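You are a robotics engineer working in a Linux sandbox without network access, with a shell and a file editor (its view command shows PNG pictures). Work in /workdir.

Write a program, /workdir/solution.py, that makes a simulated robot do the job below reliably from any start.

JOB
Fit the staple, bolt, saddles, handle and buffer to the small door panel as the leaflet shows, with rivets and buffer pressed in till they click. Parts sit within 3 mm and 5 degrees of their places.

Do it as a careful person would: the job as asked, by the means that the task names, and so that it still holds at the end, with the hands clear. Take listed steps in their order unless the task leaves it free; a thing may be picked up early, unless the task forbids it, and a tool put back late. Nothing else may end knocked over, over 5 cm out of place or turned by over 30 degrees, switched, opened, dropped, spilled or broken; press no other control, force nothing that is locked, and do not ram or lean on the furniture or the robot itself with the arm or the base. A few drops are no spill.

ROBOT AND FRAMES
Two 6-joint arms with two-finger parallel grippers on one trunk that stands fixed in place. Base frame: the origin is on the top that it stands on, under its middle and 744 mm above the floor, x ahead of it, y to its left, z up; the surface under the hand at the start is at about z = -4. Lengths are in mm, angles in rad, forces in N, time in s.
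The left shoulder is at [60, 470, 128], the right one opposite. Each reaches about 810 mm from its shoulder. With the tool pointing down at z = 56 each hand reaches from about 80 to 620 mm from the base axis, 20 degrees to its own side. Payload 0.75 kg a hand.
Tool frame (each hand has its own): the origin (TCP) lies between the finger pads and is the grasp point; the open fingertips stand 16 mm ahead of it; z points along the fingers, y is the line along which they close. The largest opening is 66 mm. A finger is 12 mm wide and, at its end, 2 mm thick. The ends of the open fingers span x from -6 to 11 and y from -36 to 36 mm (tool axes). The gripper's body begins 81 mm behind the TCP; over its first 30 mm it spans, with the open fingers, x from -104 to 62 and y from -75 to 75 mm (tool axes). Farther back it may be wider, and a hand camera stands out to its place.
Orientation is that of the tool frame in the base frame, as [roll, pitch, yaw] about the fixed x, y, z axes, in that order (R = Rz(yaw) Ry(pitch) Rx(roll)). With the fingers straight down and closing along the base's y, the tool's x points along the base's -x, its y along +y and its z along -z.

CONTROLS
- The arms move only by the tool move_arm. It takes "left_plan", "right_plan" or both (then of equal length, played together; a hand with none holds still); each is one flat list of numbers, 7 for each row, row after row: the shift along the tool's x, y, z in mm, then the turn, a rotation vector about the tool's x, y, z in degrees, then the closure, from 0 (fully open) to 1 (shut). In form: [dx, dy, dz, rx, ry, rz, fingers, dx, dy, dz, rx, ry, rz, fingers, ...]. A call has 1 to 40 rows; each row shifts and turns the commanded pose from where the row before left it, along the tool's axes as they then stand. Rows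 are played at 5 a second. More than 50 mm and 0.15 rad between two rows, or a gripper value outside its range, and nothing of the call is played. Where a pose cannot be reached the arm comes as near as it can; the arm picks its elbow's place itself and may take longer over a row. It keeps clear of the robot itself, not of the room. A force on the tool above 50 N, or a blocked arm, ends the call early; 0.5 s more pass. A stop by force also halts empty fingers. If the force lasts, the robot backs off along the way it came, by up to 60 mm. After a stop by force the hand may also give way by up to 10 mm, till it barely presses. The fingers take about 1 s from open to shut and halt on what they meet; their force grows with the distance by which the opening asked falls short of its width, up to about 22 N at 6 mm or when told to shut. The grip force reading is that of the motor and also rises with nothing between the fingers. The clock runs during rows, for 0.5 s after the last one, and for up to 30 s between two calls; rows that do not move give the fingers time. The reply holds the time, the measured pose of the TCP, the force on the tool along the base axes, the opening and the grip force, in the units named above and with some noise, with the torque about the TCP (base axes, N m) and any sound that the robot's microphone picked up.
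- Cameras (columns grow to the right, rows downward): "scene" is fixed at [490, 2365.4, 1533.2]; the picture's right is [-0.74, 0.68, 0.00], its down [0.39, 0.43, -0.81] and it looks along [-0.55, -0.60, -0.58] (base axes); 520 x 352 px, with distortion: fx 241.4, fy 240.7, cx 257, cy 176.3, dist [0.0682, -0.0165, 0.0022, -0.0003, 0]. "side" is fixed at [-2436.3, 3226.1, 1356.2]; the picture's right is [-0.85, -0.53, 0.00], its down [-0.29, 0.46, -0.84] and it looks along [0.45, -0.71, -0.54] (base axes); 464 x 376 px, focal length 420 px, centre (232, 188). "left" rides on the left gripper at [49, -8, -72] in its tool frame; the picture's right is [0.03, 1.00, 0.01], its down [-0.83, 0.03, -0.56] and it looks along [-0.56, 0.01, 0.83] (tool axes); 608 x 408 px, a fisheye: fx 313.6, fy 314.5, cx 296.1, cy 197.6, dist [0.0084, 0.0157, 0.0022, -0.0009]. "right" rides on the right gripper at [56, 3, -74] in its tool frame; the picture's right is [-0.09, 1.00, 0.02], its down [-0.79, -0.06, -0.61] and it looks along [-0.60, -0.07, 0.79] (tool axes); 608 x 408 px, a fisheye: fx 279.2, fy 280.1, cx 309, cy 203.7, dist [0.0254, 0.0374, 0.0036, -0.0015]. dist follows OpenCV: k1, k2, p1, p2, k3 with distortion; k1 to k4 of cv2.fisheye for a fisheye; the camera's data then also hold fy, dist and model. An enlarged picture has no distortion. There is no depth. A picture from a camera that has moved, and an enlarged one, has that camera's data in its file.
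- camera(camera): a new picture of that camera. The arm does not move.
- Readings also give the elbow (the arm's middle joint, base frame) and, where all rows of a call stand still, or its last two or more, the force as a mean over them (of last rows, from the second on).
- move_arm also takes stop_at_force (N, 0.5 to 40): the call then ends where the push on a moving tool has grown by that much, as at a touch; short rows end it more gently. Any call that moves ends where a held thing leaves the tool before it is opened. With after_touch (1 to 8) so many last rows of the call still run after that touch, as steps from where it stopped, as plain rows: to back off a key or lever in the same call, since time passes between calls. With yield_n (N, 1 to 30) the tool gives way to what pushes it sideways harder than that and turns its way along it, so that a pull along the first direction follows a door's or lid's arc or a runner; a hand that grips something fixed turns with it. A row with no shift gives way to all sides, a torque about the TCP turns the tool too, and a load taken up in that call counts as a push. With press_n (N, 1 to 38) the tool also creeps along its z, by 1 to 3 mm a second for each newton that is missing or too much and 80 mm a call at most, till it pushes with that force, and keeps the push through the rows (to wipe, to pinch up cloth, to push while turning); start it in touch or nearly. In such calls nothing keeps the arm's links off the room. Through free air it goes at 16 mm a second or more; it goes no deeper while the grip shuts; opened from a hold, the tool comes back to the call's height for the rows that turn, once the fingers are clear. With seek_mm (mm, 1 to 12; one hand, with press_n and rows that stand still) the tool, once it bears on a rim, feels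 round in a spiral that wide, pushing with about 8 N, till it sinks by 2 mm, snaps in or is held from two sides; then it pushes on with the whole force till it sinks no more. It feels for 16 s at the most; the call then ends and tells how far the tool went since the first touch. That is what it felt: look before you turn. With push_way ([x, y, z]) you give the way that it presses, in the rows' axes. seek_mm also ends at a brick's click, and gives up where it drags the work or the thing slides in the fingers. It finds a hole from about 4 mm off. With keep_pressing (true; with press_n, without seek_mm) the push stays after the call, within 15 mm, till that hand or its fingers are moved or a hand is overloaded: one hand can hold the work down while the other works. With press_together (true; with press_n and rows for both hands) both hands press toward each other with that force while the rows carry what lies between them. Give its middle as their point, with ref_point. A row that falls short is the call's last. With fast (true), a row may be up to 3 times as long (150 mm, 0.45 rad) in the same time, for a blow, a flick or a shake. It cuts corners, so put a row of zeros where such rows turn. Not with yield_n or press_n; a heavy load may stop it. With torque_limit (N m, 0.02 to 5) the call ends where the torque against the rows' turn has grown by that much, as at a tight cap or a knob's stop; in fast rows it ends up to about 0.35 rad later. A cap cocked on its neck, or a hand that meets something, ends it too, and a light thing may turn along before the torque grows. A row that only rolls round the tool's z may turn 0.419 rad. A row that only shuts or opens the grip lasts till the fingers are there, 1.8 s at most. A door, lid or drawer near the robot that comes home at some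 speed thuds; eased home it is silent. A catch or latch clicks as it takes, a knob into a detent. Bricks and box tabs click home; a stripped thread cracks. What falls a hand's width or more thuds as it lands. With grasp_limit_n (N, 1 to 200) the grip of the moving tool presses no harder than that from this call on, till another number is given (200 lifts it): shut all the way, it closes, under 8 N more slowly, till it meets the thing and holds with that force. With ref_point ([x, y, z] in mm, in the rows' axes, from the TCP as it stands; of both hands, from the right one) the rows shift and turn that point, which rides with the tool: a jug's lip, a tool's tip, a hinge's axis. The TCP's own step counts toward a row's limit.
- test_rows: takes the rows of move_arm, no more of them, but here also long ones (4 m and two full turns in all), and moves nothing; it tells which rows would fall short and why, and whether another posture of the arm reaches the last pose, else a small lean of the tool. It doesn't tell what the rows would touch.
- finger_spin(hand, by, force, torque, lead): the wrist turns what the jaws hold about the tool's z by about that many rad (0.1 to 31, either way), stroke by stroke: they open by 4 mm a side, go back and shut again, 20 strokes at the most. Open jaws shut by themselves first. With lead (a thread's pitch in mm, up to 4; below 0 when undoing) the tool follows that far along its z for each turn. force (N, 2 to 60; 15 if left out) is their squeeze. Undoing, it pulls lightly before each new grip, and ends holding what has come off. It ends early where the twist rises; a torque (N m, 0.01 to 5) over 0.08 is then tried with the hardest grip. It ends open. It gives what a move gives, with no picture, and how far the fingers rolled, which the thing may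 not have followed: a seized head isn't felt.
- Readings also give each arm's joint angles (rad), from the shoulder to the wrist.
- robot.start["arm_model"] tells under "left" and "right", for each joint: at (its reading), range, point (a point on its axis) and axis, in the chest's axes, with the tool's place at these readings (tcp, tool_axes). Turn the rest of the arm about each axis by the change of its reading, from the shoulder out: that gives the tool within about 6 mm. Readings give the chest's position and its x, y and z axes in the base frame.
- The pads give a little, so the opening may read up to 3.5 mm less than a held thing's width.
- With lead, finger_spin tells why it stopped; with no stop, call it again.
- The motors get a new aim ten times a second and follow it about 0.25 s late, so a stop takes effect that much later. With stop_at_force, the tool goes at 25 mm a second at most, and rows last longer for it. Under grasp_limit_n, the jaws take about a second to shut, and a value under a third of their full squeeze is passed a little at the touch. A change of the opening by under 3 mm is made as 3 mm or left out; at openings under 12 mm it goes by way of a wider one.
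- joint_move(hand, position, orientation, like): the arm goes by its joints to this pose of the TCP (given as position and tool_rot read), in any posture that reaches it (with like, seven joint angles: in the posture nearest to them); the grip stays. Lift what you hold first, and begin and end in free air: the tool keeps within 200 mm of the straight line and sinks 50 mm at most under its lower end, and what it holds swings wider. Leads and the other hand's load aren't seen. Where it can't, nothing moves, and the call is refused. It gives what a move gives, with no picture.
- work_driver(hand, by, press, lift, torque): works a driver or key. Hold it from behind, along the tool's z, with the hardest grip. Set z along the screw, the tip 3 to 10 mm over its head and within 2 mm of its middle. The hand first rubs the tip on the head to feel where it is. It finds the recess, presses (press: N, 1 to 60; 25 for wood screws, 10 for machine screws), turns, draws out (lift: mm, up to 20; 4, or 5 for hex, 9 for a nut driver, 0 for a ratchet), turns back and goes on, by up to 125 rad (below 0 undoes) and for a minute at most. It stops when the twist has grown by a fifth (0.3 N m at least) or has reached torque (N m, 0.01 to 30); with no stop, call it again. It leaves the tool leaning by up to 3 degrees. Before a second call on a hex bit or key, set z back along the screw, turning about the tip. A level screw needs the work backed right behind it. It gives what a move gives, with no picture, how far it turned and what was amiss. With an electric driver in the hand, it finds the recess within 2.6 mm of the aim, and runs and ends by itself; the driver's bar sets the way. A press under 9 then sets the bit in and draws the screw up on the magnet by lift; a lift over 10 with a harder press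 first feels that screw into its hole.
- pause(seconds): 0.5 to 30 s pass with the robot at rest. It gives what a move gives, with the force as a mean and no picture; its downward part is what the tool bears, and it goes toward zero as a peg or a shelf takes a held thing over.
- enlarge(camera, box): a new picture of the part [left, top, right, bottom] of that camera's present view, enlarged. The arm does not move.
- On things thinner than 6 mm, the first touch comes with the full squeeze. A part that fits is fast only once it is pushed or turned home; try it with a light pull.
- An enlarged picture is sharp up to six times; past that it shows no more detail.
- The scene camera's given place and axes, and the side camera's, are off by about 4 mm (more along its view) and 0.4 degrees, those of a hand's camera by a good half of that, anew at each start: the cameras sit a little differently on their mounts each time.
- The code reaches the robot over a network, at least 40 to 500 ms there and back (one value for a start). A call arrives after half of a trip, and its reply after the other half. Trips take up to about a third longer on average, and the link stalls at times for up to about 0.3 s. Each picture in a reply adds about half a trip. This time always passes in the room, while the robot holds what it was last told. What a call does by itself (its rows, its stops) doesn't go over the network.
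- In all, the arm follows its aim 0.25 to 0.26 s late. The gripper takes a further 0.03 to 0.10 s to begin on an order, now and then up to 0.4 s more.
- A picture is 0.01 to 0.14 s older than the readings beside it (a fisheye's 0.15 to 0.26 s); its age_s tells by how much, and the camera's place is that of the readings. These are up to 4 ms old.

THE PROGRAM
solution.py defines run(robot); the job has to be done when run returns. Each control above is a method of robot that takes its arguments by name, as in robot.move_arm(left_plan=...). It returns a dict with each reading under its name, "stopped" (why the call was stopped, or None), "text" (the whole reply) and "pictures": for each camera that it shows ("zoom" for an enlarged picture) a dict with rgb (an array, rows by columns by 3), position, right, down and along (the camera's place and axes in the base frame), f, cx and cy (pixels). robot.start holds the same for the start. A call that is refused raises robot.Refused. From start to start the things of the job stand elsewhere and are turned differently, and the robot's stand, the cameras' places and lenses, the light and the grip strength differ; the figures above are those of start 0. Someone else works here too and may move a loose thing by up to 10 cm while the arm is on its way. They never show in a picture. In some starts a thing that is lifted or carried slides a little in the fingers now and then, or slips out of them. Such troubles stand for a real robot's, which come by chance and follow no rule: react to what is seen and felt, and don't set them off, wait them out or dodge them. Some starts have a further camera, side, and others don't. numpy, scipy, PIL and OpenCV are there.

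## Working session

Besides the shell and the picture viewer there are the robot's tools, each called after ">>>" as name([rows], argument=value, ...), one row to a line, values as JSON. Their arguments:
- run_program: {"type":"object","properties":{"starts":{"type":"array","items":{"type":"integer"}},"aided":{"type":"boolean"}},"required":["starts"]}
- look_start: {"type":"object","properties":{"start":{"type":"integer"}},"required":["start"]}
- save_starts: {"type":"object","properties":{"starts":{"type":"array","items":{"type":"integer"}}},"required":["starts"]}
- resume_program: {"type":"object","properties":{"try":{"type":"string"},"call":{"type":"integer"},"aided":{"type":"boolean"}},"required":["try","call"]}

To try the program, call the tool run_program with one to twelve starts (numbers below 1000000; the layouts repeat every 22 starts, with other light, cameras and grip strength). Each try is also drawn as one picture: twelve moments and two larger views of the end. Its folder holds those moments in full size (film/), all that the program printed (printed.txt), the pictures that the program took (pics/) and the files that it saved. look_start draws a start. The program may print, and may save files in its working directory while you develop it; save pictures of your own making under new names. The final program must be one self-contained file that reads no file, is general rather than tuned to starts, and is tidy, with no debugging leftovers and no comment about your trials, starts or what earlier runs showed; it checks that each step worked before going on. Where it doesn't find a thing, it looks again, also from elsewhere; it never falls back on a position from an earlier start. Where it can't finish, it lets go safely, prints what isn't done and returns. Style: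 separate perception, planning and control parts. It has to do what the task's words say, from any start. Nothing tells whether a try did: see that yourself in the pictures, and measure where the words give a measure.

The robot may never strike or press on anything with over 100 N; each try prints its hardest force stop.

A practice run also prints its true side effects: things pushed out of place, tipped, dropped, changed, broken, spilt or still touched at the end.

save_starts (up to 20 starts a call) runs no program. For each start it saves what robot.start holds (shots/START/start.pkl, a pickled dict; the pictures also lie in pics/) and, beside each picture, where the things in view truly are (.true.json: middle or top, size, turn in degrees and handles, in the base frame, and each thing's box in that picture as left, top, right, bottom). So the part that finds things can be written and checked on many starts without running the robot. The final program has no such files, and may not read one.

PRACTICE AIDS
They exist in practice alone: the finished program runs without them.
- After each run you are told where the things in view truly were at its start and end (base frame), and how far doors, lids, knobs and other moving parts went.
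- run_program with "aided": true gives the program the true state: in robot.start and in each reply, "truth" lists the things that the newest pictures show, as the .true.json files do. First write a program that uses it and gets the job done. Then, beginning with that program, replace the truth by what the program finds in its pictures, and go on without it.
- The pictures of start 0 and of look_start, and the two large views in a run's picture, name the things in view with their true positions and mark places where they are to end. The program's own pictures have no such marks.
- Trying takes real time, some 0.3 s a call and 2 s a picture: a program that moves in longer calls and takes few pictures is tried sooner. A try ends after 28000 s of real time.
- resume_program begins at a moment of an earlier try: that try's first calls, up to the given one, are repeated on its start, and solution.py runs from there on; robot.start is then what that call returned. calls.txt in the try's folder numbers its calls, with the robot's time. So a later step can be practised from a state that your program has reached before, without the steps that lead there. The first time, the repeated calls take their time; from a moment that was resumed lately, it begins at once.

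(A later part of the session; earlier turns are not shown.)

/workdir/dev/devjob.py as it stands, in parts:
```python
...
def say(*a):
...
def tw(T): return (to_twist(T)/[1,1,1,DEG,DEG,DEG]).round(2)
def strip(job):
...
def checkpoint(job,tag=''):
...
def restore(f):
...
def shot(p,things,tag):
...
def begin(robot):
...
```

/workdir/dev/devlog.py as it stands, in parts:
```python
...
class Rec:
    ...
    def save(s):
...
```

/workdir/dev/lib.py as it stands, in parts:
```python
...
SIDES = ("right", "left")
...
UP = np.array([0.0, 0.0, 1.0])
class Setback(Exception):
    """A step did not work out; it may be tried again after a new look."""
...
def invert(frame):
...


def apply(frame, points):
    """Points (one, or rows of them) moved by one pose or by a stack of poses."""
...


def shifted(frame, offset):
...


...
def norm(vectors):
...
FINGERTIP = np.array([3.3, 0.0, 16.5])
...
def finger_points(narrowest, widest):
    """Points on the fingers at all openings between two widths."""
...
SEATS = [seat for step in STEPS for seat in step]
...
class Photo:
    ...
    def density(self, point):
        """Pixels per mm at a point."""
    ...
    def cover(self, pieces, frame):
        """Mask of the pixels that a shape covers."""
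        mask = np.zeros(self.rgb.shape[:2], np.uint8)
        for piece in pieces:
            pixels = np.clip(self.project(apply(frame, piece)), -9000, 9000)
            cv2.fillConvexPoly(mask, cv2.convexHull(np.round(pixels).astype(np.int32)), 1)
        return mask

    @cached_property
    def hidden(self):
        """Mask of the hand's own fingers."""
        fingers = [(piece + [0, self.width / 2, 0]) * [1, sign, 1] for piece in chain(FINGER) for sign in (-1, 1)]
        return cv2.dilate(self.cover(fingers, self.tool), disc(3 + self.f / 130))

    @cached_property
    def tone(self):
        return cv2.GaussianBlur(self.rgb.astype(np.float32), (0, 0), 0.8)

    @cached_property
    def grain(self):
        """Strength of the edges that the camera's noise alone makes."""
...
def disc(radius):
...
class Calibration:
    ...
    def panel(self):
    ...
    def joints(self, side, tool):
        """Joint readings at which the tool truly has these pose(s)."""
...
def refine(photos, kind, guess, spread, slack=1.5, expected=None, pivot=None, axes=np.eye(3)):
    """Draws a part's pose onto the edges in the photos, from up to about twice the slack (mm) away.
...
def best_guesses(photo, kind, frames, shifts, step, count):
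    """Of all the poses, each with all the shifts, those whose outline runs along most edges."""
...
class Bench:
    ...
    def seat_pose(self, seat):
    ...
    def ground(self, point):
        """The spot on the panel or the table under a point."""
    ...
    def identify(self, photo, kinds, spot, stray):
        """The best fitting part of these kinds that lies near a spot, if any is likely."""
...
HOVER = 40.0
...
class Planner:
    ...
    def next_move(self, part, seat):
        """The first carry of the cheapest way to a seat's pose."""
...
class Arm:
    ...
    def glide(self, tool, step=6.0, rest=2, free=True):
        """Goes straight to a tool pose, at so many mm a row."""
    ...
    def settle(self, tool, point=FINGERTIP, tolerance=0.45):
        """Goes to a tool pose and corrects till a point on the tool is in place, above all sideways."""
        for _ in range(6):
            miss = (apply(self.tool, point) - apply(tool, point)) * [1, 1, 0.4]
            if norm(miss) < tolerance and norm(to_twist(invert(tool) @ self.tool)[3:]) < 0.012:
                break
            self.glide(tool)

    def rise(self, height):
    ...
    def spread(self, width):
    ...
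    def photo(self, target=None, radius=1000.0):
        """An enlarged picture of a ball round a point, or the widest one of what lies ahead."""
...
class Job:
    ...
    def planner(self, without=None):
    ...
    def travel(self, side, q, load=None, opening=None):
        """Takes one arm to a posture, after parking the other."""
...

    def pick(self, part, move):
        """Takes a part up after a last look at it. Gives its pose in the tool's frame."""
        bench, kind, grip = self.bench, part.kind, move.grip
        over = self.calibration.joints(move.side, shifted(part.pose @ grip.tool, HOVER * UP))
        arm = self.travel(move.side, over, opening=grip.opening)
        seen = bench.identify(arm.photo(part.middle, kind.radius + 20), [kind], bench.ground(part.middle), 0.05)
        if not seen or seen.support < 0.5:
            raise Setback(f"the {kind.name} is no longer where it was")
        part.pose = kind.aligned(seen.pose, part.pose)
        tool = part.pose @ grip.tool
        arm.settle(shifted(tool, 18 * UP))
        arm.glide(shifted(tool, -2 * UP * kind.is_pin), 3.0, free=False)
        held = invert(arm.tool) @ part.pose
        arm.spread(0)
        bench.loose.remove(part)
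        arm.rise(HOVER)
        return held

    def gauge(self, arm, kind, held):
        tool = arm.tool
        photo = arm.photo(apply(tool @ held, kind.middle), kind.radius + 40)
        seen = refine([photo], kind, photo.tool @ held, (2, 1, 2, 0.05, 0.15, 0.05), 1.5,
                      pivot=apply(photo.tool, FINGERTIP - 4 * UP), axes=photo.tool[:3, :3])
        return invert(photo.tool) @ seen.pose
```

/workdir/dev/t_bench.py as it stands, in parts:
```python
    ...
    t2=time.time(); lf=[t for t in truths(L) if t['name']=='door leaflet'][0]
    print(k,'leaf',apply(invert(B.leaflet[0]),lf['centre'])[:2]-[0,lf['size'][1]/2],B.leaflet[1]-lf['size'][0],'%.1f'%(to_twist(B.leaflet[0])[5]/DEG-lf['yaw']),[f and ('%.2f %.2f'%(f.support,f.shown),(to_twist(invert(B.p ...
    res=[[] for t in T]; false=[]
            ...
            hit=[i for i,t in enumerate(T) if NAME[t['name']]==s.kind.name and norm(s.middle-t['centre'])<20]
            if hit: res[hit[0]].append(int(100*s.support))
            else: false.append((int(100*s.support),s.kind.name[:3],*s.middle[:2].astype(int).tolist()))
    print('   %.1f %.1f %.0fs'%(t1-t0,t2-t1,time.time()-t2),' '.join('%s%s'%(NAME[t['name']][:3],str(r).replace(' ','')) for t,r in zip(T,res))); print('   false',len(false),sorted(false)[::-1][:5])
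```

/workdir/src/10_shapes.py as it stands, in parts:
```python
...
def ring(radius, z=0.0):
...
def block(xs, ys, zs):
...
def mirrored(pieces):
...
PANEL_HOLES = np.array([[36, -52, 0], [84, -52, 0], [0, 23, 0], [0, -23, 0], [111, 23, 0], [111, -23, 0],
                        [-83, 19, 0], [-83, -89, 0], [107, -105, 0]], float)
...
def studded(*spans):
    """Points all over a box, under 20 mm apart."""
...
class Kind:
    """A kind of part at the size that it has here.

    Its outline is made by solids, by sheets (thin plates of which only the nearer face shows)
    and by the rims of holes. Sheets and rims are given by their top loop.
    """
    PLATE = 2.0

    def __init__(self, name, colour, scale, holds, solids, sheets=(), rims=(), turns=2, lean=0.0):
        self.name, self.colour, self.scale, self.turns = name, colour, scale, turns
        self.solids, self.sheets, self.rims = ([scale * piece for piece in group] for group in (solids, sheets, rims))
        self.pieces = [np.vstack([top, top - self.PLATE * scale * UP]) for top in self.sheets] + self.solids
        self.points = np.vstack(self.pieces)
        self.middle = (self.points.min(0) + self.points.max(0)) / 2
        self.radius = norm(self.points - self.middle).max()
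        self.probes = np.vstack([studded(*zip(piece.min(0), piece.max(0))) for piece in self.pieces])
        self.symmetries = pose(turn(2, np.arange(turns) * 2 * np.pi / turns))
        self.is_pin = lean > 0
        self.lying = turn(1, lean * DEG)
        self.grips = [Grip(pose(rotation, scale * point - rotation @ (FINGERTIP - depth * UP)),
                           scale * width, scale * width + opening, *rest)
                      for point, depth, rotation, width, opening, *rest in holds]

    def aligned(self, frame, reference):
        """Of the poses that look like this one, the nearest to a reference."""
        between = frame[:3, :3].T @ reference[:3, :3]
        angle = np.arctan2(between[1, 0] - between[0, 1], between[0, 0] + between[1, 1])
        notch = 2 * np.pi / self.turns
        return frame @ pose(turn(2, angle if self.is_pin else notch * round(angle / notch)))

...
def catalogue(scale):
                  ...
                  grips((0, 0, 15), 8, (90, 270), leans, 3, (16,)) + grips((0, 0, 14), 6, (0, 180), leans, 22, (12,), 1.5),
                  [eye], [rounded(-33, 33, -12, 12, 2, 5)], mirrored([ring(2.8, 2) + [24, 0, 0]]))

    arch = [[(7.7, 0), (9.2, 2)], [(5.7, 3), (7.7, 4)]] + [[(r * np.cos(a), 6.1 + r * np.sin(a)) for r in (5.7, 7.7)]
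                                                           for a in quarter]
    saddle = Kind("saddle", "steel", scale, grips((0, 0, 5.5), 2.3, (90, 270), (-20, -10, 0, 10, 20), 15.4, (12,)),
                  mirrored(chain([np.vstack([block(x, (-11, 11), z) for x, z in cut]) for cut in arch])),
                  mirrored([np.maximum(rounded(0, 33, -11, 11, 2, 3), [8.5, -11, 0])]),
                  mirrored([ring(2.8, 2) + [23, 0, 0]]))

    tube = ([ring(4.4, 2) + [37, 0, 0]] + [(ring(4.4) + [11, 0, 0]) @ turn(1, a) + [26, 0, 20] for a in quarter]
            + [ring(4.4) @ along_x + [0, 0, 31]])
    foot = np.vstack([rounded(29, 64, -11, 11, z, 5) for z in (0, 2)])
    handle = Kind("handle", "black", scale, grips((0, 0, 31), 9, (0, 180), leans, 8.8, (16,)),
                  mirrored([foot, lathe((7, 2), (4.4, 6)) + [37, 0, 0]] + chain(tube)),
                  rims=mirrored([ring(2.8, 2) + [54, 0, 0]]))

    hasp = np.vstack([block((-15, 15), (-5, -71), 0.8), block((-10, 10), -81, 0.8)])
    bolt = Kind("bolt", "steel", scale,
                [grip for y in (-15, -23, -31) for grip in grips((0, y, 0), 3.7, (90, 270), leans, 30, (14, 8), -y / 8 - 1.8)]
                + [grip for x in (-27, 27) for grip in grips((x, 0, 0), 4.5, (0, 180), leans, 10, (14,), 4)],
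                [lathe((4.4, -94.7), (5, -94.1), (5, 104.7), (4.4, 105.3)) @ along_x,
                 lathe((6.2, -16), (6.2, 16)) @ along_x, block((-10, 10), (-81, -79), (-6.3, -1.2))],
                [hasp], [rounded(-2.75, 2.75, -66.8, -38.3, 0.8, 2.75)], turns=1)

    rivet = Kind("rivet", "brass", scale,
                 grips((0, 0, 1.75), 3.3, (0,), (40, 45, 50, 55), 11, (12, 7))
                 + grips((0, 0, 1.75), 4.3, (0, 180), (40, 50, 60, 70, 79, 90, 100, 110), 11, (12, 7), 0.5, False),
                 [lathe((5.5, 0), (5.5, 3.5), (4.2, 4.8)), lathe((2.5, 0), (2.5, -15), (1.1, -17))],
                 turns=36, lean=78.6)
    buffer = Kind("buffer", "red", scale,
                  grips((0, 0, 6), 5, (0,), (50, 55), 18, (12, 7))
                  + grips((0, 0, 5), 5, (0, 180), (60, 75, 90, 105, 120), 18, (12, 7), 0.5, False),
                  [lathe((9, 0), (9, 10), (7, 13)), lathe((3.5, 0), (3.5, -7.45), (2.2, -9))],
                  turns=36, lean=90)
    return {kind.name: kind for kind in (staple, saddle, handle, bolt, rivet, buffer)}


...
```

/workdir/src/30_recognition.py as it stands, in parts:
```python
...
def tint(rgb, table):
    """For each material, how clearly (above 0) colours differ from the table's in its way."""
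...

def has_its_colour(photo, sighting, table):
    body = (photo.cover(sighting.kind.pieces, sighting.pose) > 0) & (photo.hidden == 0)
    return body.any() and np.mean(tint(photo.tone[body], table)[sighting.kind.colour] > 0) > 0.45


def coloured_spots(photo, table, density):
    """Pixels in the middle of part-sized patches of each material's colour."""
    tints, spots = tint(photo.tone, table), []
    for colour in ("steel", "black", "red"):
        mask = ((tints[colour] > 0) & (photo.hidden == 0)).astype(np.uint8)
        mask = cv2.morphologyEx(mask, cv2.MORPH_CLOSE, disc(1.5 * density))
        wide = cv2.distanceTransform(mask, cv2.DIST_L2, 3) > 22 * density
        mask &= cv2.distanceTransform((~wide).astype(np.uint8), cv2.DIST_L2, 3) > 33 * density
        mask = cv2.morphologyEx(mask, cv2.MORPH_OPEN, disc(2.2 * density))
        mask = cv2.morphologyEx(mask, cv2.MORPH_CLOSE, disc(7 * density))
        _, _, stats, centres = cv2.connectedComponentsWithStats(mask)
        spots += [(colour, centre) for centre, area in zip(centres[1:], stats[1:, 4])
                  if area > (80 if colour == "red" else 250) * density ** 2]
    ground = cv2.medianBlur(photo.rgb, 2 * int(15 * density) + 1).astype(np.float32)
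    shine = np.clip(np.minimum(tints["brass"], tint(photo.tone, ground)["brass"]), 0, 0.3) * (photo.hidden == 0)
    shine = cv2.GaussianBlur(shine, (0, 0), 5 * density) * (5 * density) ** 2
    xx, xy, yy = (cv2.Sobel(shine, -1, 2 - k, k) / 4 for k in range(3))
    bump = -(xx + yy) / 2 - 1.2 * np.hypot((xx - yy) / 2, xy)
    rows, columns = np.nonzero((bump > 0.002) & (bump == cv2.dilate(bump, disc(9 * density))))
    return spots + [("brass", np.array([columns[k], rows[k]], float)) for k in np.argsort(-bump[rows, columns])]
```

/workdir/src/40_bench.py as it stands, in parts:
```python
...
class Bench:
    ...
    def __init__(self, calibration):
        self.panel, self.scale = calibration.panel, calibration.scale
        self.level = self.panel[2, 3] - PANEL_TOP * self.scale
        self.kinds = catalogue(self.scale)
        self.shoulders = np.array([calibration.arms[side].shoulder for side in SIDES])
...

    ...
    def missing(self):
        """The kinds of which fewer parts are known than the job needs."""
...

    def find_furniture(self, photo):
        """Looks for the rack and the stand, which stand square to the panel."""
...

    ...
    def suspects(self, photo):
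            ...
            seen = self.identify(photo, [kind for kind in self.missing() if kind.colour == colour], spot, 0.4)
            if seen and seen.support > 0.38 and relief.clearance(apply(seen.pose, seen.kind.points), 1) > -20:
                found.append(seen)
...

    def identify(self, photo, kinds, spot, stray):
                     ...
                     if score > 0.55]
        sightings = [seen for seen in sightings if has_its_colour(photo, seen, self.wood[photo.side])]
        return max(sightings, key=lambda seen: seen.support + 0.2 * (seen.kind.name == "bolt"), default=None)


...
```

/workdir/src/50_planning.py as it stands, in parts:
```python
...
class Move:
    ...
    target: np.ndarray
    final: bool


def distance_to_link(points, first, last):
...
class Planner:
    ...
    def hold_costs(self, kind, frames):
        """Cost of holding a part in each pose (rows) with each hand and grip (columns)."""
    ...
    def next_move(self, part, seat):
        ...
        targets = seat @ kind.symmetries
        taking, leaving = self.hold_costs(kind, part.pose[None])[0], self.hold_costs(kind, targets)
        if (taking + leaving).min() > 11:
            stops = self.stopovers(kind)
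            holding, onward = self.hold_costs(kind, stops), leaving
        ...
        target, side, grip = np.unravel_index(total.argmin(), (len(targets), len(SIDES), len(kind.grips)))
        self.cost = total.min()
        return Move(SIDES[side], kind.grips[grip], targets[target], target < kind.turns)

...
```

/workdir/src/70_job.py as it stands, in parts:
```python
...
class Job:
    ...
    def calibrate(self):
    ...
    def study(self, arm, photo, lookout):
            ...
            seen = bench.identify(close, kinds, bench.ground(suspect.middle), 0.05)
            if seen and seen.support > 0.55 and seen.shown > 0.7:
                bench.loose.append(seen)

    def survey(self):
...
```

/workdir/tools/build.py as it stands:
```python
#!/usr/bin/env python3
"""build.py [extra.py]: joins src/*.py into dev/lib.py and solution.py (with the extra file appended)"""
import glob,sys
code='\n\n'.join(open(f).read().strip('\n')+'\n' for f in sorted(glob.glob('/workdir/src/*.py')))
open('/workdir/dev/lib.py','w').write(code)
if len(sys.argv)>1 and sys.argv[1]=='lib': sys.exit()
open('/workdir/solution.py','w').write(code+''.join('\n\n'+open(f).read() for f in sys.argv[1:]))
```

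```bash
cd /workdir && python3 - <<'E'
import re
s=open('src/30_recognition.py').read()
a=s.index('def has_its_colour'); b=s.index('def coloured_spots')
s=s[:a]+'''def certainty(photo, seen, table):
    """Support of a sighting, raised or lowered by how clearly it has its material's colour."""
    cover = photo.cover(seen.kind.pieces, seen.pose)
    border = cv2.dilate(cover, disc(3 * min(photo.density(seen.middle), 8))) - cover
    inner, outer = (photo.tone[(mask > 0) & (photo.hidden == 0)] for mask in (cover, border))
    if not len(inner) or not len(outer):
        return 0.0
    grounds = [table, np.median(outer, 0)] if seen.kind.colour == "brass" else [table]
    clarity = min(np.percentile(tint(inner, ground)[seen.kind.colour], 55) for ground in grounds)
    return seen.support + min(clarity, 0.25) - 0.3 * (clarity < 0)


'''+s[b:]
open('src/30_recognition.py','w').write(s)
s=open('src/40_bench.py').read()
a=s.index('        sightings = [seen for seen in sightings if has_its'); b=s.index('        return max(sightings')
s=s[:a]+'''        sightings = [seen for seen in sightings if certainty(photo, seen, self.wood[photo.side]) > 0.52]
'''+s[b:]
s=s.replace("if seen and seen.support > 0.38 and relief","if seen and seen.support > 0.36 and relief")
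open('src/40_bench.py','w').write(s)
s=open('dev/t_bench.py').read()
s=s.replace("int(100*s.support)","int(100*certainty(p,s,B.wood[p.side]))").replace("    print(k,'leaf'","    if 0: print(k,'leaf'").replace("print('   %.1f","print(k,'   %.1f")
open('dev/t_bench.py','w').write(s)
E
python3 tools/build.py lib && cd dev && export OMP_NUM_THREADS=1; (python3 t_bench.py 0 1 2 3 4 5 > /tmp/a.txt &  python3 t_bench.py 6 7 8 9 10 11 > /tmp/b.txt; wait); cat /tmp/a.txt /tmp/b.txt
```

```text
0    0.2 3.0 12s sta[112,108,108] bol[95,96] sad[107,96] sad[104,103] han[105,108] riv[87,82,90] riv[94,82,74,83] riv[81,94,92] riv[80,77,88,86] riv[83,89] riv[83] riv[91,95] buf[102,100] riv[79,80,78,84]
   false 16 [(79, 'riv', 379, 313), (75, 'riv', 502, -231), (73, 'riv', 483, 255), (73, 'bol', 489, 542), (67, 'riv', 504, -207)]
1    0.1 3.0 14s sta[111,105,108] bol[100,87,93] sad[96,101] sad[106,105] han[96,95] riv[81,74,74] riv[76,82,85] riv[75,80] riv[87,81] riv[71,79,67] riv[66,69,77,77] riv[83,76,91,77] riv[74,63,61] buf[87,91]
   false 11 [(79, 'riv', 533, 56), (74, 'riv', 337, 328), (66, 'riv', 338, 318), (65, 'riv', 338, 319), (65, 'riv', -55, -164)]
2    0.1 3.2 11s sta[108,106] bol[97,99] sad[56,78] sad[98] han[103] riv[71] riv[87,73] riv[75,73,83] riv[81,82] riv[76,87] riv[81,76,83] riv[81,89,74,72] riv[77,67,72] buf[76,74,68,63]
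   false 2 [(83, 'riv', 333, 283), (57, 'riv', 410, 336)]
3    0.1 2.8 16s sta[110,112,110,111] bol[102,101,95,88] sad[102,106] sad[106,105,97,86] han[106,103] riv[75,82,82,66] riv[75,82,78,71] riv[78,83,76] riv[78,85,71] riv[79,63,80] riv[71,80,73] riv[78,74] riv[77,81] buf[100]
   false 16 [(87, 'riv', 448, -192), (82, 'riv', 461, -72), (78, 'riv', 488, 218), (75, 'riv', 486, 223), (74, 'riv', 357, 282)]
4    0.1 1.5 17s sta[104,106] bol[99,104] sad[104,104] han[101] riv[86,79] riv[92,79] riv[76,99,92] riv[74,85,68] riv[85] riv[78,83] riv[83] riv[78,83] buf[78,79,79] sad[104]
   false 8 [(65, 'riv', 372, 330), (61, 'riv', 445, 287), (59, 'riv', 454, 291), (58, 'riv', 373, 325), (56, 'riv', 447, 388)]
5    0.1 1.5 12s sta[108,106,107] bol[87,100,100] sad[105,102] sad[103,95,101] han[106,106] riv[82,79,75] riv[87,80,77] riv[85,85] riv[74,85] riv[72,84] riv[79] riv[81] riv[78,70,67] buf[87,89]
   false 20 [(81, 'riv', 448, 344), (73, 'riv', 537, 199), (73, 'riv', 380, 284), (73, 'riv', 380, 282), (66, 'riv', 548, -81)]
6    0.2 2.8 21s sta[109,106,105,106] bol[97,109] sad[106,102] sad[103,110] han[107,102] riv[73,73,82,83] riv[93,90,65,92] riv[86,81,76,83] riv[82,93] riv[77,79,73,84] riv[70,80,82,80] riv[89] riv[77] buf[102,105,99,100]
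   false 0 []
7    0.1 3.1 30s sta[109,106,109] bol[95,104,98,95] sad[111] sad[104,100,104,103] han[91,95,93] riv[76,81,76] riv[78,72] riv[64,73,57,66] riv[80,87,67,82] riv[68,70] riv[75,82] riv[75,78] riv[84] buf[84,74]
   false 14 [(88, 'riv', 531, 48), (86, 'riv', 529, 74), (68, 'riv', 347, 285), (67, 'riv', 343, 292), (64, 'riv', 344, 282)]
8    0.1 3.1 13s sta[106,113] bol[92,100,91] sad[101,95,89,90] sad[98,109] han[101] riv[72,62,61] riv[74] riv[77,73,69] riv[71,72,70] riv[62,82,63] riv[58] riv[52,60] buf[91] riv[83]
   false 3 [(63, 'riv', 349, 312), (61, 'riv', 348, 314), (58, 'riv', 415, 268)]
9    0.1 2.9 10s sta[104,97,100] bol[97,90] sad[101] sad[102] han[92] riv[95] riv[84] riv[92,91] riv[77] riv[77,82] riv[80,71] riv[85] buf[97,91] riv[95,75]
   false 9 [(70, 'sta', 143, 614), (68, 'riv', 440, -163), (64, 'riv', 410, 324), (61, 'riv', 408, 215), (60, 'riv', 419, 314)]
10    0.1 2.8 14s sta[111,110] bol[95,90,64] sad[106,100] sad[107,104,108] han[95,84,91] riv[72,82] riv[75] riv[74] riv[80] riv[85,75] riv[81,83] riv[74] riv[80,89] buf[78,73]
   false 14 [(87, 'riv', 460, 291), (86, 'riv', 461, 293), (82, 'riv', 460, 295), (81, 'riv', 460, 291), (78, 'riv', 463, -62)]
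11    0.1 2.6 16s sta[110] bol[88,98,92] sad[105,104,104,105] sad[110,111,92] han[97,100] riv[71,80,68] riv[74,68] riv[81] riv[84,79,77] riv[74,72] riv[88,54] riv[73] riv[85,85,69,75] buf[103,103]
   false 1 [(60, 'riv', 432, -287)]
```

```bash
cd /workdir && python3 - <<'E'
s=open('src/10_shapes.py').read()
s=s.replace('''    and by the rims of holes. Sheets and rims are given by their top loop.
''','''    and by the rims of holes. Sheets and rims are given by their top loop. The entry is the height
    over its seat at which a part begins to be guided into it.
''')
s=s.replace("rims=(), turns=2, lean=0.0):\n        self.name, self.colour, self.scale, self.turns = name, colour, scale, turns",
 "rims=(), turns=2, lean=0.0, entry=2.2):\n        self.name, self.colour, self.scale, self.turns, self.entry = name, colour, scale, turns, scale * entry")
s=s.replace("self.points = np.vstack(self.pieces)","self.points = np.vstack(self.pieces + self.rims)")
s=s.replace('''        self.probes = np.vstack([studded(*zip(piece.min(0), piece.max(0))) for piece in self.pieces])
''','')
s=s.replace('''    def aligned(self''','''    @cached_property
    def probes(self):
        return np.vstack([studded(*zip(piece.min(0), piece.max(0))) for piece in self.pieces])

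    def aligned(self''')
s=s.replace("mirrored([ring(2.8, 2) + [23, 0, 0]]))","mirrored([ring(2.8, 2) + [23, 0, 0]]), entry=8)")
s=s.replace("0.8, 2.75)], turns=1)","0.8, 2.75)], turns=1, entry=21)")
s=s.replace("turns=36, lean=78.6)","turns=36, lean=78.6, entry=17)").replace("turns=36, lean=90)","turns=36, lean=90, entry=9)")
open('src/10_shapes.py','w').write(s)

s=open('src/40_bench.py').read()
s=s.replace('''    def find_furniture(self''','''    def landmarks(self, point):
        """The panel's open holes and the fitted plates round a point, as one shape in the panel's frame."""
        plates = [part for part in self.fitted.values() if not part.kind.is_pin]
        holes = [ring(3.8 if hole == 8 else 2.8) + PANEL_HOLES[hole] for hole in range(9)
                 if norm(self.holes[hole] - point) < 110
                 and not any(norm(self.holes[hole] - apply(part.pose, rim[0])) < 8
                             for part in plates for rim in part.kind.rims)]
        solids, sheets, rims = ([apply(invert(self.panel) @ part.pose, shape) / self.scale for part in plates
                                 if norm(part.middle - point) < part.kind.radius + 45
                                 for shape in getattr(part.kind, group)] for group in ("solids", "sheets", "rims"))
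        return Kind("landmarks", "steel", self.scale, [], solids, sheets, rims + holes)

    def drift(self, photo, point):
        """How far the panel round a point appears shifted in a photo, by the arm's remaining error."""
        marks = self.landmarks(point)
        shifts = block(np.arange(-5, 5.1, 0.5), np.arange(-5, 5.1, 0.5), 0) @ photo.camera[:3, :3].T
        guesses = [guess for _, guess in best_guesses(photo, marks, self.panel[None], shifts, 0.7, 1)]
        seen = max((refine([photo], marks, guess, (1.5, 1.5, 1.5, 0.003, 0.003, 0.004), 1.0, self.panel, point)
                    for guess in guesses + [self.panel]), key=lambda seen: seen.support)
        self.marks = seen
        return apply(seen.pose @ invert(self.panel), point) - point

    def find_furniture(self''')
s=s.replace("self.panel, self.scale = calibration.panel, calibration.scale","self.panel, self.scale, self.holes = calibration.panel, calibration.scale, calibration.holes")
open('src/40_bench.py','w').write(s)

s=open('src/50_planning.py').read()
s=s.replace('''self.hold_costs(kind, targets)
        if (taking''','''self.hold_costs(kind, targets)
        leaving[:, [not grip.seats for _ in SIDES for grip in kind.grips]] = np.inf
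        if (taking''')
s=s.replace('''    final: bool
''','''    final: bool
    cost: float
''')
s=s.replace("        self.cost = total.min()\n","").replace("target < kind.turns)","target < kind.turns, total.min())")
open('src/50_planning.py','w').write(s)
s=open('dev/t_plan.py').read().replace('pl.cost','m.cost'); open('dev/t_plan.py','w').write(s)
s=open('src/70_job.py').read()
s=s.replace("if seen and seen.support > 0.55 and seen.shown > 0.7:","if seen and seen.shown > 0.7:")
open('src/70_job.py','w').write(s)
E
cat > dev/x_pick.py <<'E'
def run(robot):
    robot=begin(robot)
    try:
        job=Job(robot); job.calibrate(); say('cal',time.time()-robot.t0,robot.spent)
        job.survey(); say('survey',time.time()-robot.t0,robot.spent,len(job.bench.overviews),[k.name for k in job.bench.missing()]); checkpoint(job)
        for p in job.bench.loose: say(p.kind.name,p.middle,p.support)
    finally: robot.save()
E
python3 tools/build.py dev/devjob.py dev/x_pick.py
```

```text
(no output)
```

>>> run_program(starts=[2], aided=true)

```text
start 2: the program ran to its end; ended at 150 s after 76 calls; force stops 0; side effects: none; picture: runs/014_start2/film.png
truly, at the start (base frame, mm): wide-footed staple middle [261.0, -213.0, 4.0], turned -6.0 degrees; heavy hasp bolt middle [513.0, 385.0, -3.0], turned 126.0 degrees; bolt saddle middle [140.0, -362.0, -2.0], turned -101.0 degrees; bolt saddle middle [78.0, -145.0, -2.0], turned -140.0 degrees; pull handle middle [124.0, 228.0, 9.0], turned -92.0 degrees; brass rivet middle [456.0, -153.0, -5.0], turned -88.0 degrees; brass rivet middle [136.0, -286.0, -5.0], turned -173.0 degrees; brass rivet middle [408.0, -212.0, -5.0], turned 32.0 degrees; brass rivet middle [528.0, -280.0, -5.0], turned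 28.0 degrees; brass rivet middle [446.0, 17.0, -5.0], turned 126.0 degrees; brass rivet middle [199.0, -416.0, -5.0], turned 176.0 degrees; brass rivet middle [359.0, -259.0, -5.0], turned -11.0 degrees; brass rivet middle [534.0, -320.0, -5.0], turned 31.0 degrees; rubber buffer middle [425.0, -302.0, 0.0], turned -69.0 degrees; hinge carton middle [174.0, 723.0, 1.0], turned 173.0 degrees
truly, at the end (base frame, mm): wide-footed staple middle [261.0, -213.0, 4.0], turned -6.0 degrees; heavy hasp bolt middle [513.0, 385.0, -3.0], turned 126.0 degrees; bolt saddle middle [140.0, -362.0, -2.0], turned -101.0 degrees; bolt saddle middle [78.0, -145.0, -2.0], turned -140.0 degrees; pull handle middle [124.0, 228.0, 9.0], turned -92.0 degrees; brass rivet middle [456.0, -153.0, -5.0], turned -88.0 degrees; brass rivet middle [136.0, -286.0, -5.0], turned -173.0 degrees; brass rivet middle [408.0, -212.0, -5.0], turned 32.0 degrees; brass rivet middle [528.0, -280.0, -5.0], turned 28.0 degrees; brass rivet middle [446.0, 17.0, -5.0], turned 126.0 degrees; brass rivet middle [199.0, -416.0, -5.0], turned 176.0 degrees; brass rivet middle [359.0, -259.0, -5.0], turned -11.0 degrees; brass rivet middle [534.0, -320.0, -5.0], turned 31.0 degrees; rubber buffer middle [425.0, -302.0, 0.0], turned -69.0 degrees; door leaflet middle [581.0, 22.0, 133.0], turned -86.0 degrees; small door panel middle [292.0, -27.0, 10.0], turned -87.0 degrees
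```

```bash
cd /workdir && cat runs/014_start2/notes.txt | head -3 && cat > tools/build.py <<'E'
#!/usr/bin/env python3
"""build.py [extra.py…|lib]: joins src/*.py into dev/lib.py and solution.py. Lines that end in #DEV are kept only with extras."""
import glob,sys,re
full='\n\n'.join(open(f).read().strip('\n')+'\n' for f in sorted(glob.glob('/workdir/src/*.py')))
code=re.sub(r'.*#DEV\n','',full)
open('/workdir/dev/lib.py','w').write(code)
if len(sys.argv)>1 and sys.argv[1]=='lib': sys.exit()
open('/workdir/solution.py','w').write((full if sys.argv[1:] else code)+''.join('\n\n'+open(f).read() for f in sys.argv[1:]))
E
python3 - <<'E'
s=open('/workdir/src/40_bench.py').read()
s=s.replace("        self.marks = seen\n","        self.marks = seen  #DEV\n")
open('/workdir/src/40_bench.py','w').write(s)
s=open('/workdir/src/60_control.py').read()
s=s.replace('''            if norm(miss) < tolerance and''','''            say('   settle', miss / [1, 1, .4], tw(invert(tool) @ self.tool)[3:])  #DEV
            if norm(miss) < tolerance and''')
open('/workdir/src/60_control.py','w').write(s)
s=open('/workdir/src/70_job.py').read()
a=s.index('    def pick(')
s=s[:a]+'''    def pick(self, part, move):
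        """Takes a part up after a last look at it. Gives its pose in the tool's frame."""
        bench, kind, grip = self.bench, part.kind, move.grip
        over = self.calibration.joints(move.side, shifted(part.pose @ grip.tool, HOVER * UP))
        arm = self.travel(move.side, over, opening=grip.opening)
        photo = arm.photo(part.middle, kind.radius + 20)
        seen = bench.identify(photo, [kind], bench.ground(part.middle), 0.05)
        shot(photo, [seen], 'pick')  #DEV
        if not seen:
            raise Setback(f"the {kind.name} is no longer where it was")
        say('pick', kind.name, move.side, 'moved', seen.middle - part.middle, round(seen.support, 2), round(seen.shown, 2))  #DEV
        part.pose = kind.aligned(seen.pose, part.pose)
        tool = part.pose @ grip.tool
        arm.glide(shifted(tool, 26 * UP))
        arm.settle(shifted(tool, 15 * UP), tolerance=0.8)
        arm.glide(shifted(tool, -3 * UP * kind.is_pin), 3.0, free=False)
        say(' at grip', apply(arm.tool, FINGERTIP) - apply(tool, FINGERTIP), 'low', apply(arm.tool, finger_points(grip.opening, grip.opening))[:, 2].min() - bench.level)  #DEV
        held = invert(arm.tool) @ part.pose
        arm.spread(0)
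        say(' shut', arm.width, grip.width, apply(arm.tool, FINGERTIP) - apply(tool, FINGERTIP))  #DEV
        bench.loose.remove(part)
        arm.rise(HOVER)
        return held

    def gauge(self, photo, kind, held, expected):
        """Pose of the held part in the tool's frame. The part is then masked in the photo."""
        seen = refine([photo], kind, photo.tool @ held, (1, 1, 1, 0.05, 0.15, 0.05), 1.5, photo.tool @ expected,
                      apply(photo.tool, FINGERTIP - 4 * UP), photo.tool[:3, :3])
        self.seen = seen; self.mask = photo.hidden.copy()  #DEV
        photo.hidden |= cv2.dilate(photo.cover(kind.pieces, seen.pose), disc(4))
        return invert(photo.tool) @ seen.pose

    def place(self, part, move, held):
        bench, kind, grip = self.bench, part.kind, move.grip
        expected = held
        over = self.calibration.joints(move.side, shifted(move.target @ grip.tool, HOVER * UP))
        arm = self.travel(move.side, over, apply(held, kind.probes))
        for height in (kind.entry + 10, kind.entry + 3):
            photo = arm.photo(move.target[:3, 3] + height / 2 * UP, max(kind.radius + 15, 55))
            held = self.gauge(photo, kind, held, expected)
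            drift = bench.drift(photo, move.target[:3, 3]) if move.final else np.zeros(3)
            photo.hidden = self.mask; shot(photo, [self.seen, bench.marks if move.final else None], 'held')  #DEV
            say(' held', tw(invert(expected) @ held), round(self.seen.support, 2), 'drift', drift, move.final and round(bench.marks.support, 2))  #DEV
            tool = shifted(kind.aligned(move.target, arm.tool @ held), drift) @ invert(held)
            arm.settle(shifted(tool, height * UP), apply(held, -kind.entry * kind.is_pin * UP), 0.45 if height < kind.entry + 5 else 1.5)
        depth = -2 if not (kind.is_pin and move.final) else kind.entry - 6
        arm.glide(shifted(tool, depth * UP), 2.0, free=False)
        say(' down', (arm.tool @ held - tool @ held)[:3, 3], depth, arm.reply[arm.side + '_contact_force'])  #DEV
        while depth > 0:  #DEV
            depth -= 3; arm.glide(shifted(tool, depth * UP), 2.0, free=False); d = (arm.tool @ held - tool @ held)[:3, 3]  #DEV
            say(' down', d, depth, arm.reply[arm.side + '_contact_force'], arm.reply.get('sound'))  #DEV
            if d[2] > depth + 2.5: break  #DEV
        shot(arm.photo(move.target[:3, 3], 40), [], 'down')  #DEV
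        arm.spread(grip.opening)
        arm.rise(HOVER)
        shot(arm.photo(move.target[:3, 3], 50), [], 'left')  #DEV
        part.pose = move.target
'''
open('/workdir/src/70_job.py','w').write(s)
E
cat > dev/x_go.py <<'E'
def run(robot):
    robot=begin(robot)
    try:
        job=restore('/workdir/runs/014_start2/job76.pkl'); B=job.bench
        for seat in SEATS[:3]:
            while seat not in B.fitted:
                opts=[]
                for part in [p for p in B.loose if p.kind.name==seat.name]:
                    try: opts.append((job.planner(part).next_move(part,B.seat_pose(seat)),part))
                    except Setback as e: say(e); continue
                    if opts[-1][0].final: break
                move,part=min(opts,key=lambda o:o[0].cost); say('move',move.side,move.final,move.cost,part.middle)
                held=job.pick(part,move); job.place(part,move,held)
                if move.final: B.fitted[seat]=part
                else: B.loose.append(part)
                say([t for t in robot.truth if 'centre' in t and norm(np.subtract(t['centre'],part.middle))<20])
                checkpoint(job)
    finally: robot.save()
E
python3 tools/build.py dev/devjob.py dev/x_go.py
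```

```text
[35] cal 51.09171676635742 44.83435034751892
[76] survey 111.70080351829529 91.90711116790771 25 []
[76] checkpoint 
```

>>> resume_program(try="014_start2", call=76, aided=true)

```text
start 2: the program crashed; ended at 185 s after 19 calls; force stops 0; side effects: none; picture: runs/015_start2/film.png
truly, at the start (base frame, mm): wide-footed staple middle [261.0, -213.0, 4.0], turned -6.0 degrees; heavy hasp bolt middle [513.0, 385.0, -3.0], turned 126.0 degrees; bolt saddle middle [140.0, -362.0, -2.0], turned -101.0 degrees; bolt saddle middle [78.0, -145.0, -2.0], turned -140.0 degrees; pull handle middle [124.0, 228.0, 9.0], turned -92.0 degrees; brass rivet middle [456.0, -153.0, -5.0], turned -88.0 degrees; brass rivet middle [136.0, -286.0, -5.0], turned -173.0 degrees; brass rivet middle [408.0, -212.0, -5.0], turned 32.0 degrees; brass rivet middle [528.0, -280.0, -5.0], turned 28.0 degrees; brass rivet middle [446.0, 17.0, -5.0], turned 126.0 degrees; brass rivet middle [199.0, -416.0, -5.0], turned 176.0 degrees; brass rivet middle [359.0, -259.0, -5.0], turned -11.0 degrees; brass rivet middle [534.0, -320.0, -5.0], turned 31.0 degrees; rubber buffer middle [425.0, -302.0, 0.0], turned -69.0 degrees; hinge carton middle [174.0, 723.0, 1.0], turned 173.0 degrees
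truly, at the end (base frame, mm): wide-footed staple middle [279.0, -83.0, 32.0], turned 93.0 degrees; heavy hasp bolt middle [513.0, 385.0, -3.0], turned 126.0 degrees; bolt saddle middle [78.0, -145.0, -2.0], turned -140.0 degrees; pull handle middle [124.0, 228.0, 9.0], turned -92.0 degrees; brass rivet middle [456.0, -153.0, -5.0], turned -88.0 degrees; brass rivet middle [408.0, -212.0, -5.0], turned 32.0 degrees; brass rivet middle [528.0, -280.0, -5.0], turned 28.0 degrees; brass rivet middle [446.0, 17.0, -5.0], turned 126.0 degrees; brass rivet middle [199.0, -416.0, -5.0], turned 176.0 degrees; brass rivet middle [359.0, -259.0, -5.0], turned -11.0 degrees; brass rivet middle [534.0, -320.0, -5.0], turned 31.0 degrees; small door panel middle [292.0, -27.0, 10.0], turned -87.0 degrees; door leaflet middle [581.0, 22.0, 133.0], turned -86.0 degrees; hinge carton middle [174.0, 723.0, 1.0], turned 173.0 degrees
Traceback (most recent call last):
  File "solution.py", line 1503, in run
    move,part=min(opts,key=lambda o:o[0].cost); say('move',move.side,move.final,move.cost,part.middle)
              ~~~^^^^^^^^^^^^^^^^^^^^^^^^^^^^^
ValueError: min() iterable argument is empty
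```

```bash
cd /workdir && cat runs/015_start2/notes.txt; python3 tools/mont.py /tmp/m.png 3 -s 0.75 runs/015_start2/v*.jpg
```

```text
[0] move right True 0.5857717760931211 [ 262.73 -213.27    4.4 ]
[3] pick staple right moved [-0.08 -0.4  -0.07] 0.86 1.0
[4]    settle [ 0.78 -0.07 11.6 ] [-0.07  0.42  0.12]
[5]    settle [-0.07  0.52 -0.02] [ 0.12 -0.2  -0.37]
[6]  at grip [-0.22 -0.8  -0.54] low 5.927310393778203
[7]  shut 1.9 2.81240487076008 [ 0.08 -1.22 -0.85]
[10]  held [ 0.11 -0.51  0.41 -4.98 -0.37  0.1 ] 0.62 drift [-0.09  0.22 -0.21] 0.76
[10]    settle [-2.32 -0.15 28.59] [-0.07 -4.93 -0.7 ]
[11]    settle [0.27 1.23 1.45] [ 0.2  -0.04  0.09]
[12]  held [ 0.12 -0.68  0.39 -0.74 -0.46  0.4 ] 0.7 drift [0.09 0.2  0.04] 0.72
[12]    settle [0.27 1.44 7.87] [ 0.21  4.26 -0.28]
[13]    settle [ 0.36 -0.92  0.68] [0.05 0.16 0.19]
[14]    settle [ 0.01 -0.17  0.27] [-0.11  0.04 -0.04]
[15]  down [0.46 0.56 0.55] -2 [-1.0, -2.5, 10.9]
[19] [{'name': 'wide-footed staple', 'centre': [279.0, -83.0, 32.0], 'size': [62.0, 22.0, 24.0], 'yaw': 93.0, 'tilt': 0, 'foot_top_z': [20.0, 44.0]}]
[19] checkpoint 
[19] no way to grip the rivet was found
[19] no way to grip the rivet was found
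[19] no way to grip the rivet was found
[19] no way to grip the rivet was found
[19] no way to grip the rivet was found
[19] no way to grip the rivet was found
[19] no way to grip the rivet was found
[19] no way to grip the rivet was found
```

View /tmp/m.png

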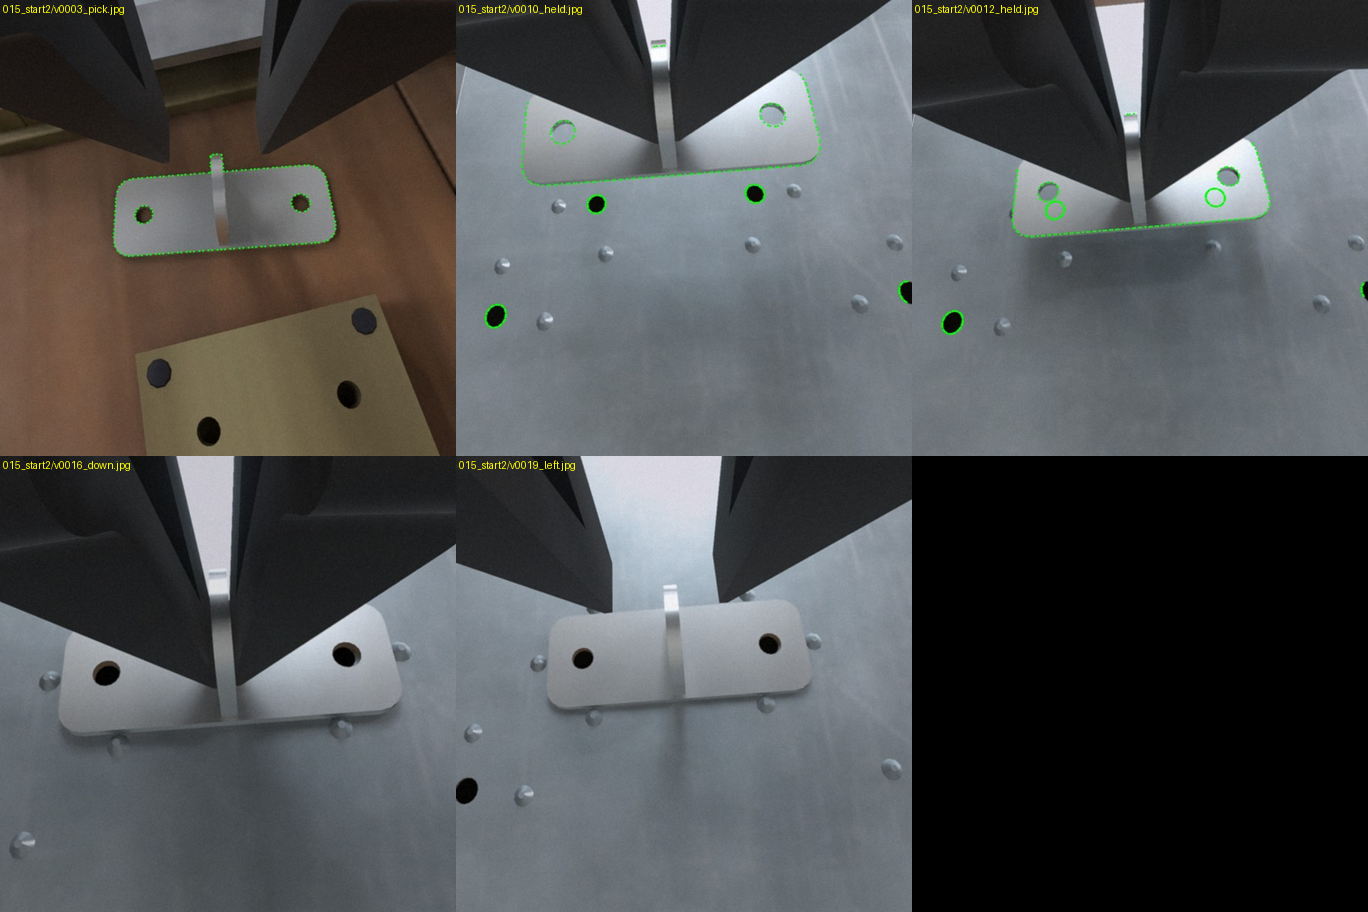

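```bash
cd /workdir && python3 - <<'E'
s=open('src/70_job.py').read()
s=s.replace("(1, 1, 1, 0.05, 0.15, 0.05)","(1, 0.7, 1, 0.012, 0.1, 0.012)")
s=s.replace("        expected = held\n","        expected = held\n        move.target = shifted(move.target, -4 * UP * kind.is_pin * move.final)\n")
s=s.replace("while depth > 0:","while depth > 2.5:")
open('src/70_job.py','w').write(s)
s=open('dev/x_go.py').read()
s=s.replace("B.seat_pose(seat))","shifted(B.seat_pose(seat),4*UP*part.kind.is_pin))").replace("014_start2/job76","015_start2/job19")
open('dev/x_go.py','w').write(s)
E
python3 tools/build.py dev/devjob.py dev/x_go.py; tail -3 runs/015_start2/calls.txt | cut -c1-150
```

```text
93 182.8 s move_arm
94 184.7 s move_arm
95 184.9 s enlarge
```

>>> resume_program(try="015_start2", call=95, aided=true)

```text
start 2: the program ran to its end; ended at 272 s after 48 calls; force stops 0; side effects: none; picture: runs/016_start2/film.png
truly, at the start (base frame, mm): wide-footed staple middle [261.0, -213.0, 4.0], turned -6.0 degrees; heavy hasp bolt middle [513.0, 385.0, -3.0], turned 126.0 degrees; bolt saddle middle [140.0, -362.0, -2.0], turned -101.0 degrees; bolt saddle middle [78.0, -145.0, -2.0], turned -140.0 degrees; pull handle middle [124.0, 228.0, 9.0], turned -92.0 degrees; brass rivet middle [456.0, -153.0, -5.0], turned -88.0 degrees; brass rivet middle [136.0, -286.0, -5.0], turned -173.0 degrees; brass rivet middle [408.0, -212.0, -5.0], turned 32.0 degrees; brass rivet middle [528.0, -280.0, -5.0], turned 28.0 degrees; brass rivet middle [446.0, 17.0, -5.0], turned 126.0 degrees; brass rivet middle [199.0, -416.0, -5.0], turned 176.0 degrees; brass rivet middle [359.0, -259.0, -5.0], turned -11.0 degrees; brass rivet middle [534.0, -320.0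, -5.0], turned 31.0 degrees; rubber buffer middle [425.0, -302.0, 0.0], turned -69.0 degrees; hinge carton middle [174.0, 723.0, 1.0], turned 173.0 degrees
truly, at the end (base frame, mm): wide-footed staple middle [279.0, -82.0, 32.0], turned 93.0 degrees; heavy hasp bolt middle [513.0, 385.0, -3.0], turned 126.0 degrees; bolt saddle middle [78.0, -145.0, -2.0], turned -140.0 degrees; pull handle middle [124.0, 228.0, 9.0], turned -92.0 degrees; brass rivet middle [456.0, -153.0, -5.0], turned -88.0 degrees; brass rivet middle [136.0, -286.0, -5.0], turned -173.0 degrees; brass rivet middle [278.0, -98.0, 25.0], turned -149.0 degrees; brass rivet middle [446.0, 17.0, -5.0], turned 126.0 degrees; brass rivet middle [278.0, -60.0, 17.0], turned 170.0 degrees; rubber buffer middle [425.0, -302.0, 0.0], turned -69.0 degrees; small door panel middle [292.0, -27.0, 10.0], turned -87.0 degrees; door leaflet middle [581.0, 22.0, 133.0], turned -86.0 degrees; hinge carton middle [174.0, 723.0, 1.0], turned 173.0 degrees
```

```bash
cd /workdir && cat runs/016_start2/notes.txt; python3 tools/mont.py /tmp/m.png 5 -s 0.55 runs/016_start2/v*.jpg
```

```text
[0] move right True 2.7418030213093836 [ 360.72 -258.56   -4.24]
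[2] pick rivet right moved [ 0.35 -0.1   0.34] 0.59 1.0
[3]    settle [-0.75  0.13 10.47] [ 0.14 -0.03 -0.08]
[4]    settle [-0.58 -0.94 -0.03] [-0.44 -0.3   0.13]
[5]    settle [ 0.28 -0.18 -0.29] [-0.24 -0.07 -0.21]
[6]  at grip [ 0.08 -0.38  0.13] low 0.43791896806312813
[7]  shut 8.7 10.31215119278696 [ 0.31 -2.14  0.16]
[10]  held [ 1.23  0.01 -1.77 -0.88 -4.58 -0.07] 0.58 drift [-0.12  0.2   0.31] 0.68
[10]    settle [ 1.48 -1.8  11.49] [ 0.3  -4.92 -0.34]
[11]    settle [ 0.1   0.15 -2.45] [ 0.18  0.13 -0.18]
[12]  held [ 0.58 -0.07 -1.75 -0.51 -5.38 -0.05] 0.56 drift [0.16 0.2  0.14] 0.67
[12]    settle [-0.54  0.32  4.47] [-0.08 -0.66  0.06]
[13]    settle [-0.32 -0.27 -0.76] [ 0.29 -0.   -0.1 ]
[14]    settle [ 0.6  -0.29 -0.94] [-0.28 -0.27 -0.2 ]
[15]    settle [-0.47 -0.83 -1.27] [ 0.08  0.15 -0.04]
[16]    settle [0.13 0.8  1.35] [-0.01  0.02  0.04]
[17]    settle [ 1.46 -0.44  0.17] [-0.16 -0.39 -0.08]
[19]  down [ 0.45  0.01 14.09] 9.93696093430712 [-0.7, -1.2, 5.1]
[20]  down [1.21 0.01 7.88] 6.93696093430712 [0.6, 0.5, 1.3] None
[21]  down [ 0.91 -0.86  5.17] 3.9369609343071197 [1.1, -0.4, 1.2] None
[22]  down [ 0.88 -0.04  2.67] 0.9369609343071197 [-1.3, -3.1, 1.9] None
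[26] [{'name': 'brass rivet', 'centre': [278.0, -61.0, 17.0], 'size': [10.0, 10.0, 20.0], 'yaw': 170.0, 'tilt': 0, 'foot_top_z': [7.0, 27.0]}]
[26] checkpoint 
[26] move right True 2.5115472092163182 [ 409.02 -211.32   -4.14]
[28] pick rivet right moved [ 0.16 -0.43  0.33] 0.62 1.0
[29]    settle [ 0.97 -0.66 10.91] [-0.1   0.09  0.4 ]
[30]    settle [ 0.62 -0.43 -0.08] [ 0.14 -0.04 -0.04]
[31]  at grip [0.84 0.1  0.29] low 0.793639913326242
[32]  shut 8.7 10.31215119278696 [-1.49  0.66 -0.1 ]
[35]  held [-0.6   1.04  0.68  0.83  0.61 -0.01] 0.64 drift [-0.46  0.19 -0.04] 0.61
[35]    settle [-1.23  0.83 15.51] [-0.77  0.12  0.93]
[36]    settle [-1.15  0.45 -0.56] [-0.28 -0.11  0.15]
[37]  held [ 0.63  1.15 -0.48  1.54 -4.33  0.15] 0.6 drift [-0.35 -0.23 -0.02] 0.68
[37]    settle [-2.23  3.27  4.77] [-0.62 -5.08  0.84]
[38]    settle [-0.96 -0.08  0.97] [ 0.04 -0.19  0.25]
[39]    settle [ 0.59 -0.16  0.24] [ 0.13  0.07 -0.42]
[40]    settle [0.54 0.02 0.44] [0.1  0.05 0.06]
[41]    settle [-0.85 -0.55 -1.17] [ 0.03 -0.08  0.26]
[42]    settle [-0.08 -0.33 -0.38] [-0.11  0.15 -0.14]
[43]  down [ 0.66  0.97 14.87] 9.93696093430712 [-2.0, -3.7, 10.3]
[44]  down [ 0.93  3.28 14.33] 6.93696093430712 [-2.1, -3.1, 11.0] None
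[48] [{'name': 'brass rivet', 'centre': [278.0, -98.0, 25.0], 'size': [10.0, 10.0, 20.0], 'yaw': -149.0, 'tilt': 75, 'foot_top_z': [16.0, 34.0]}]
[48] checkpoint 
```

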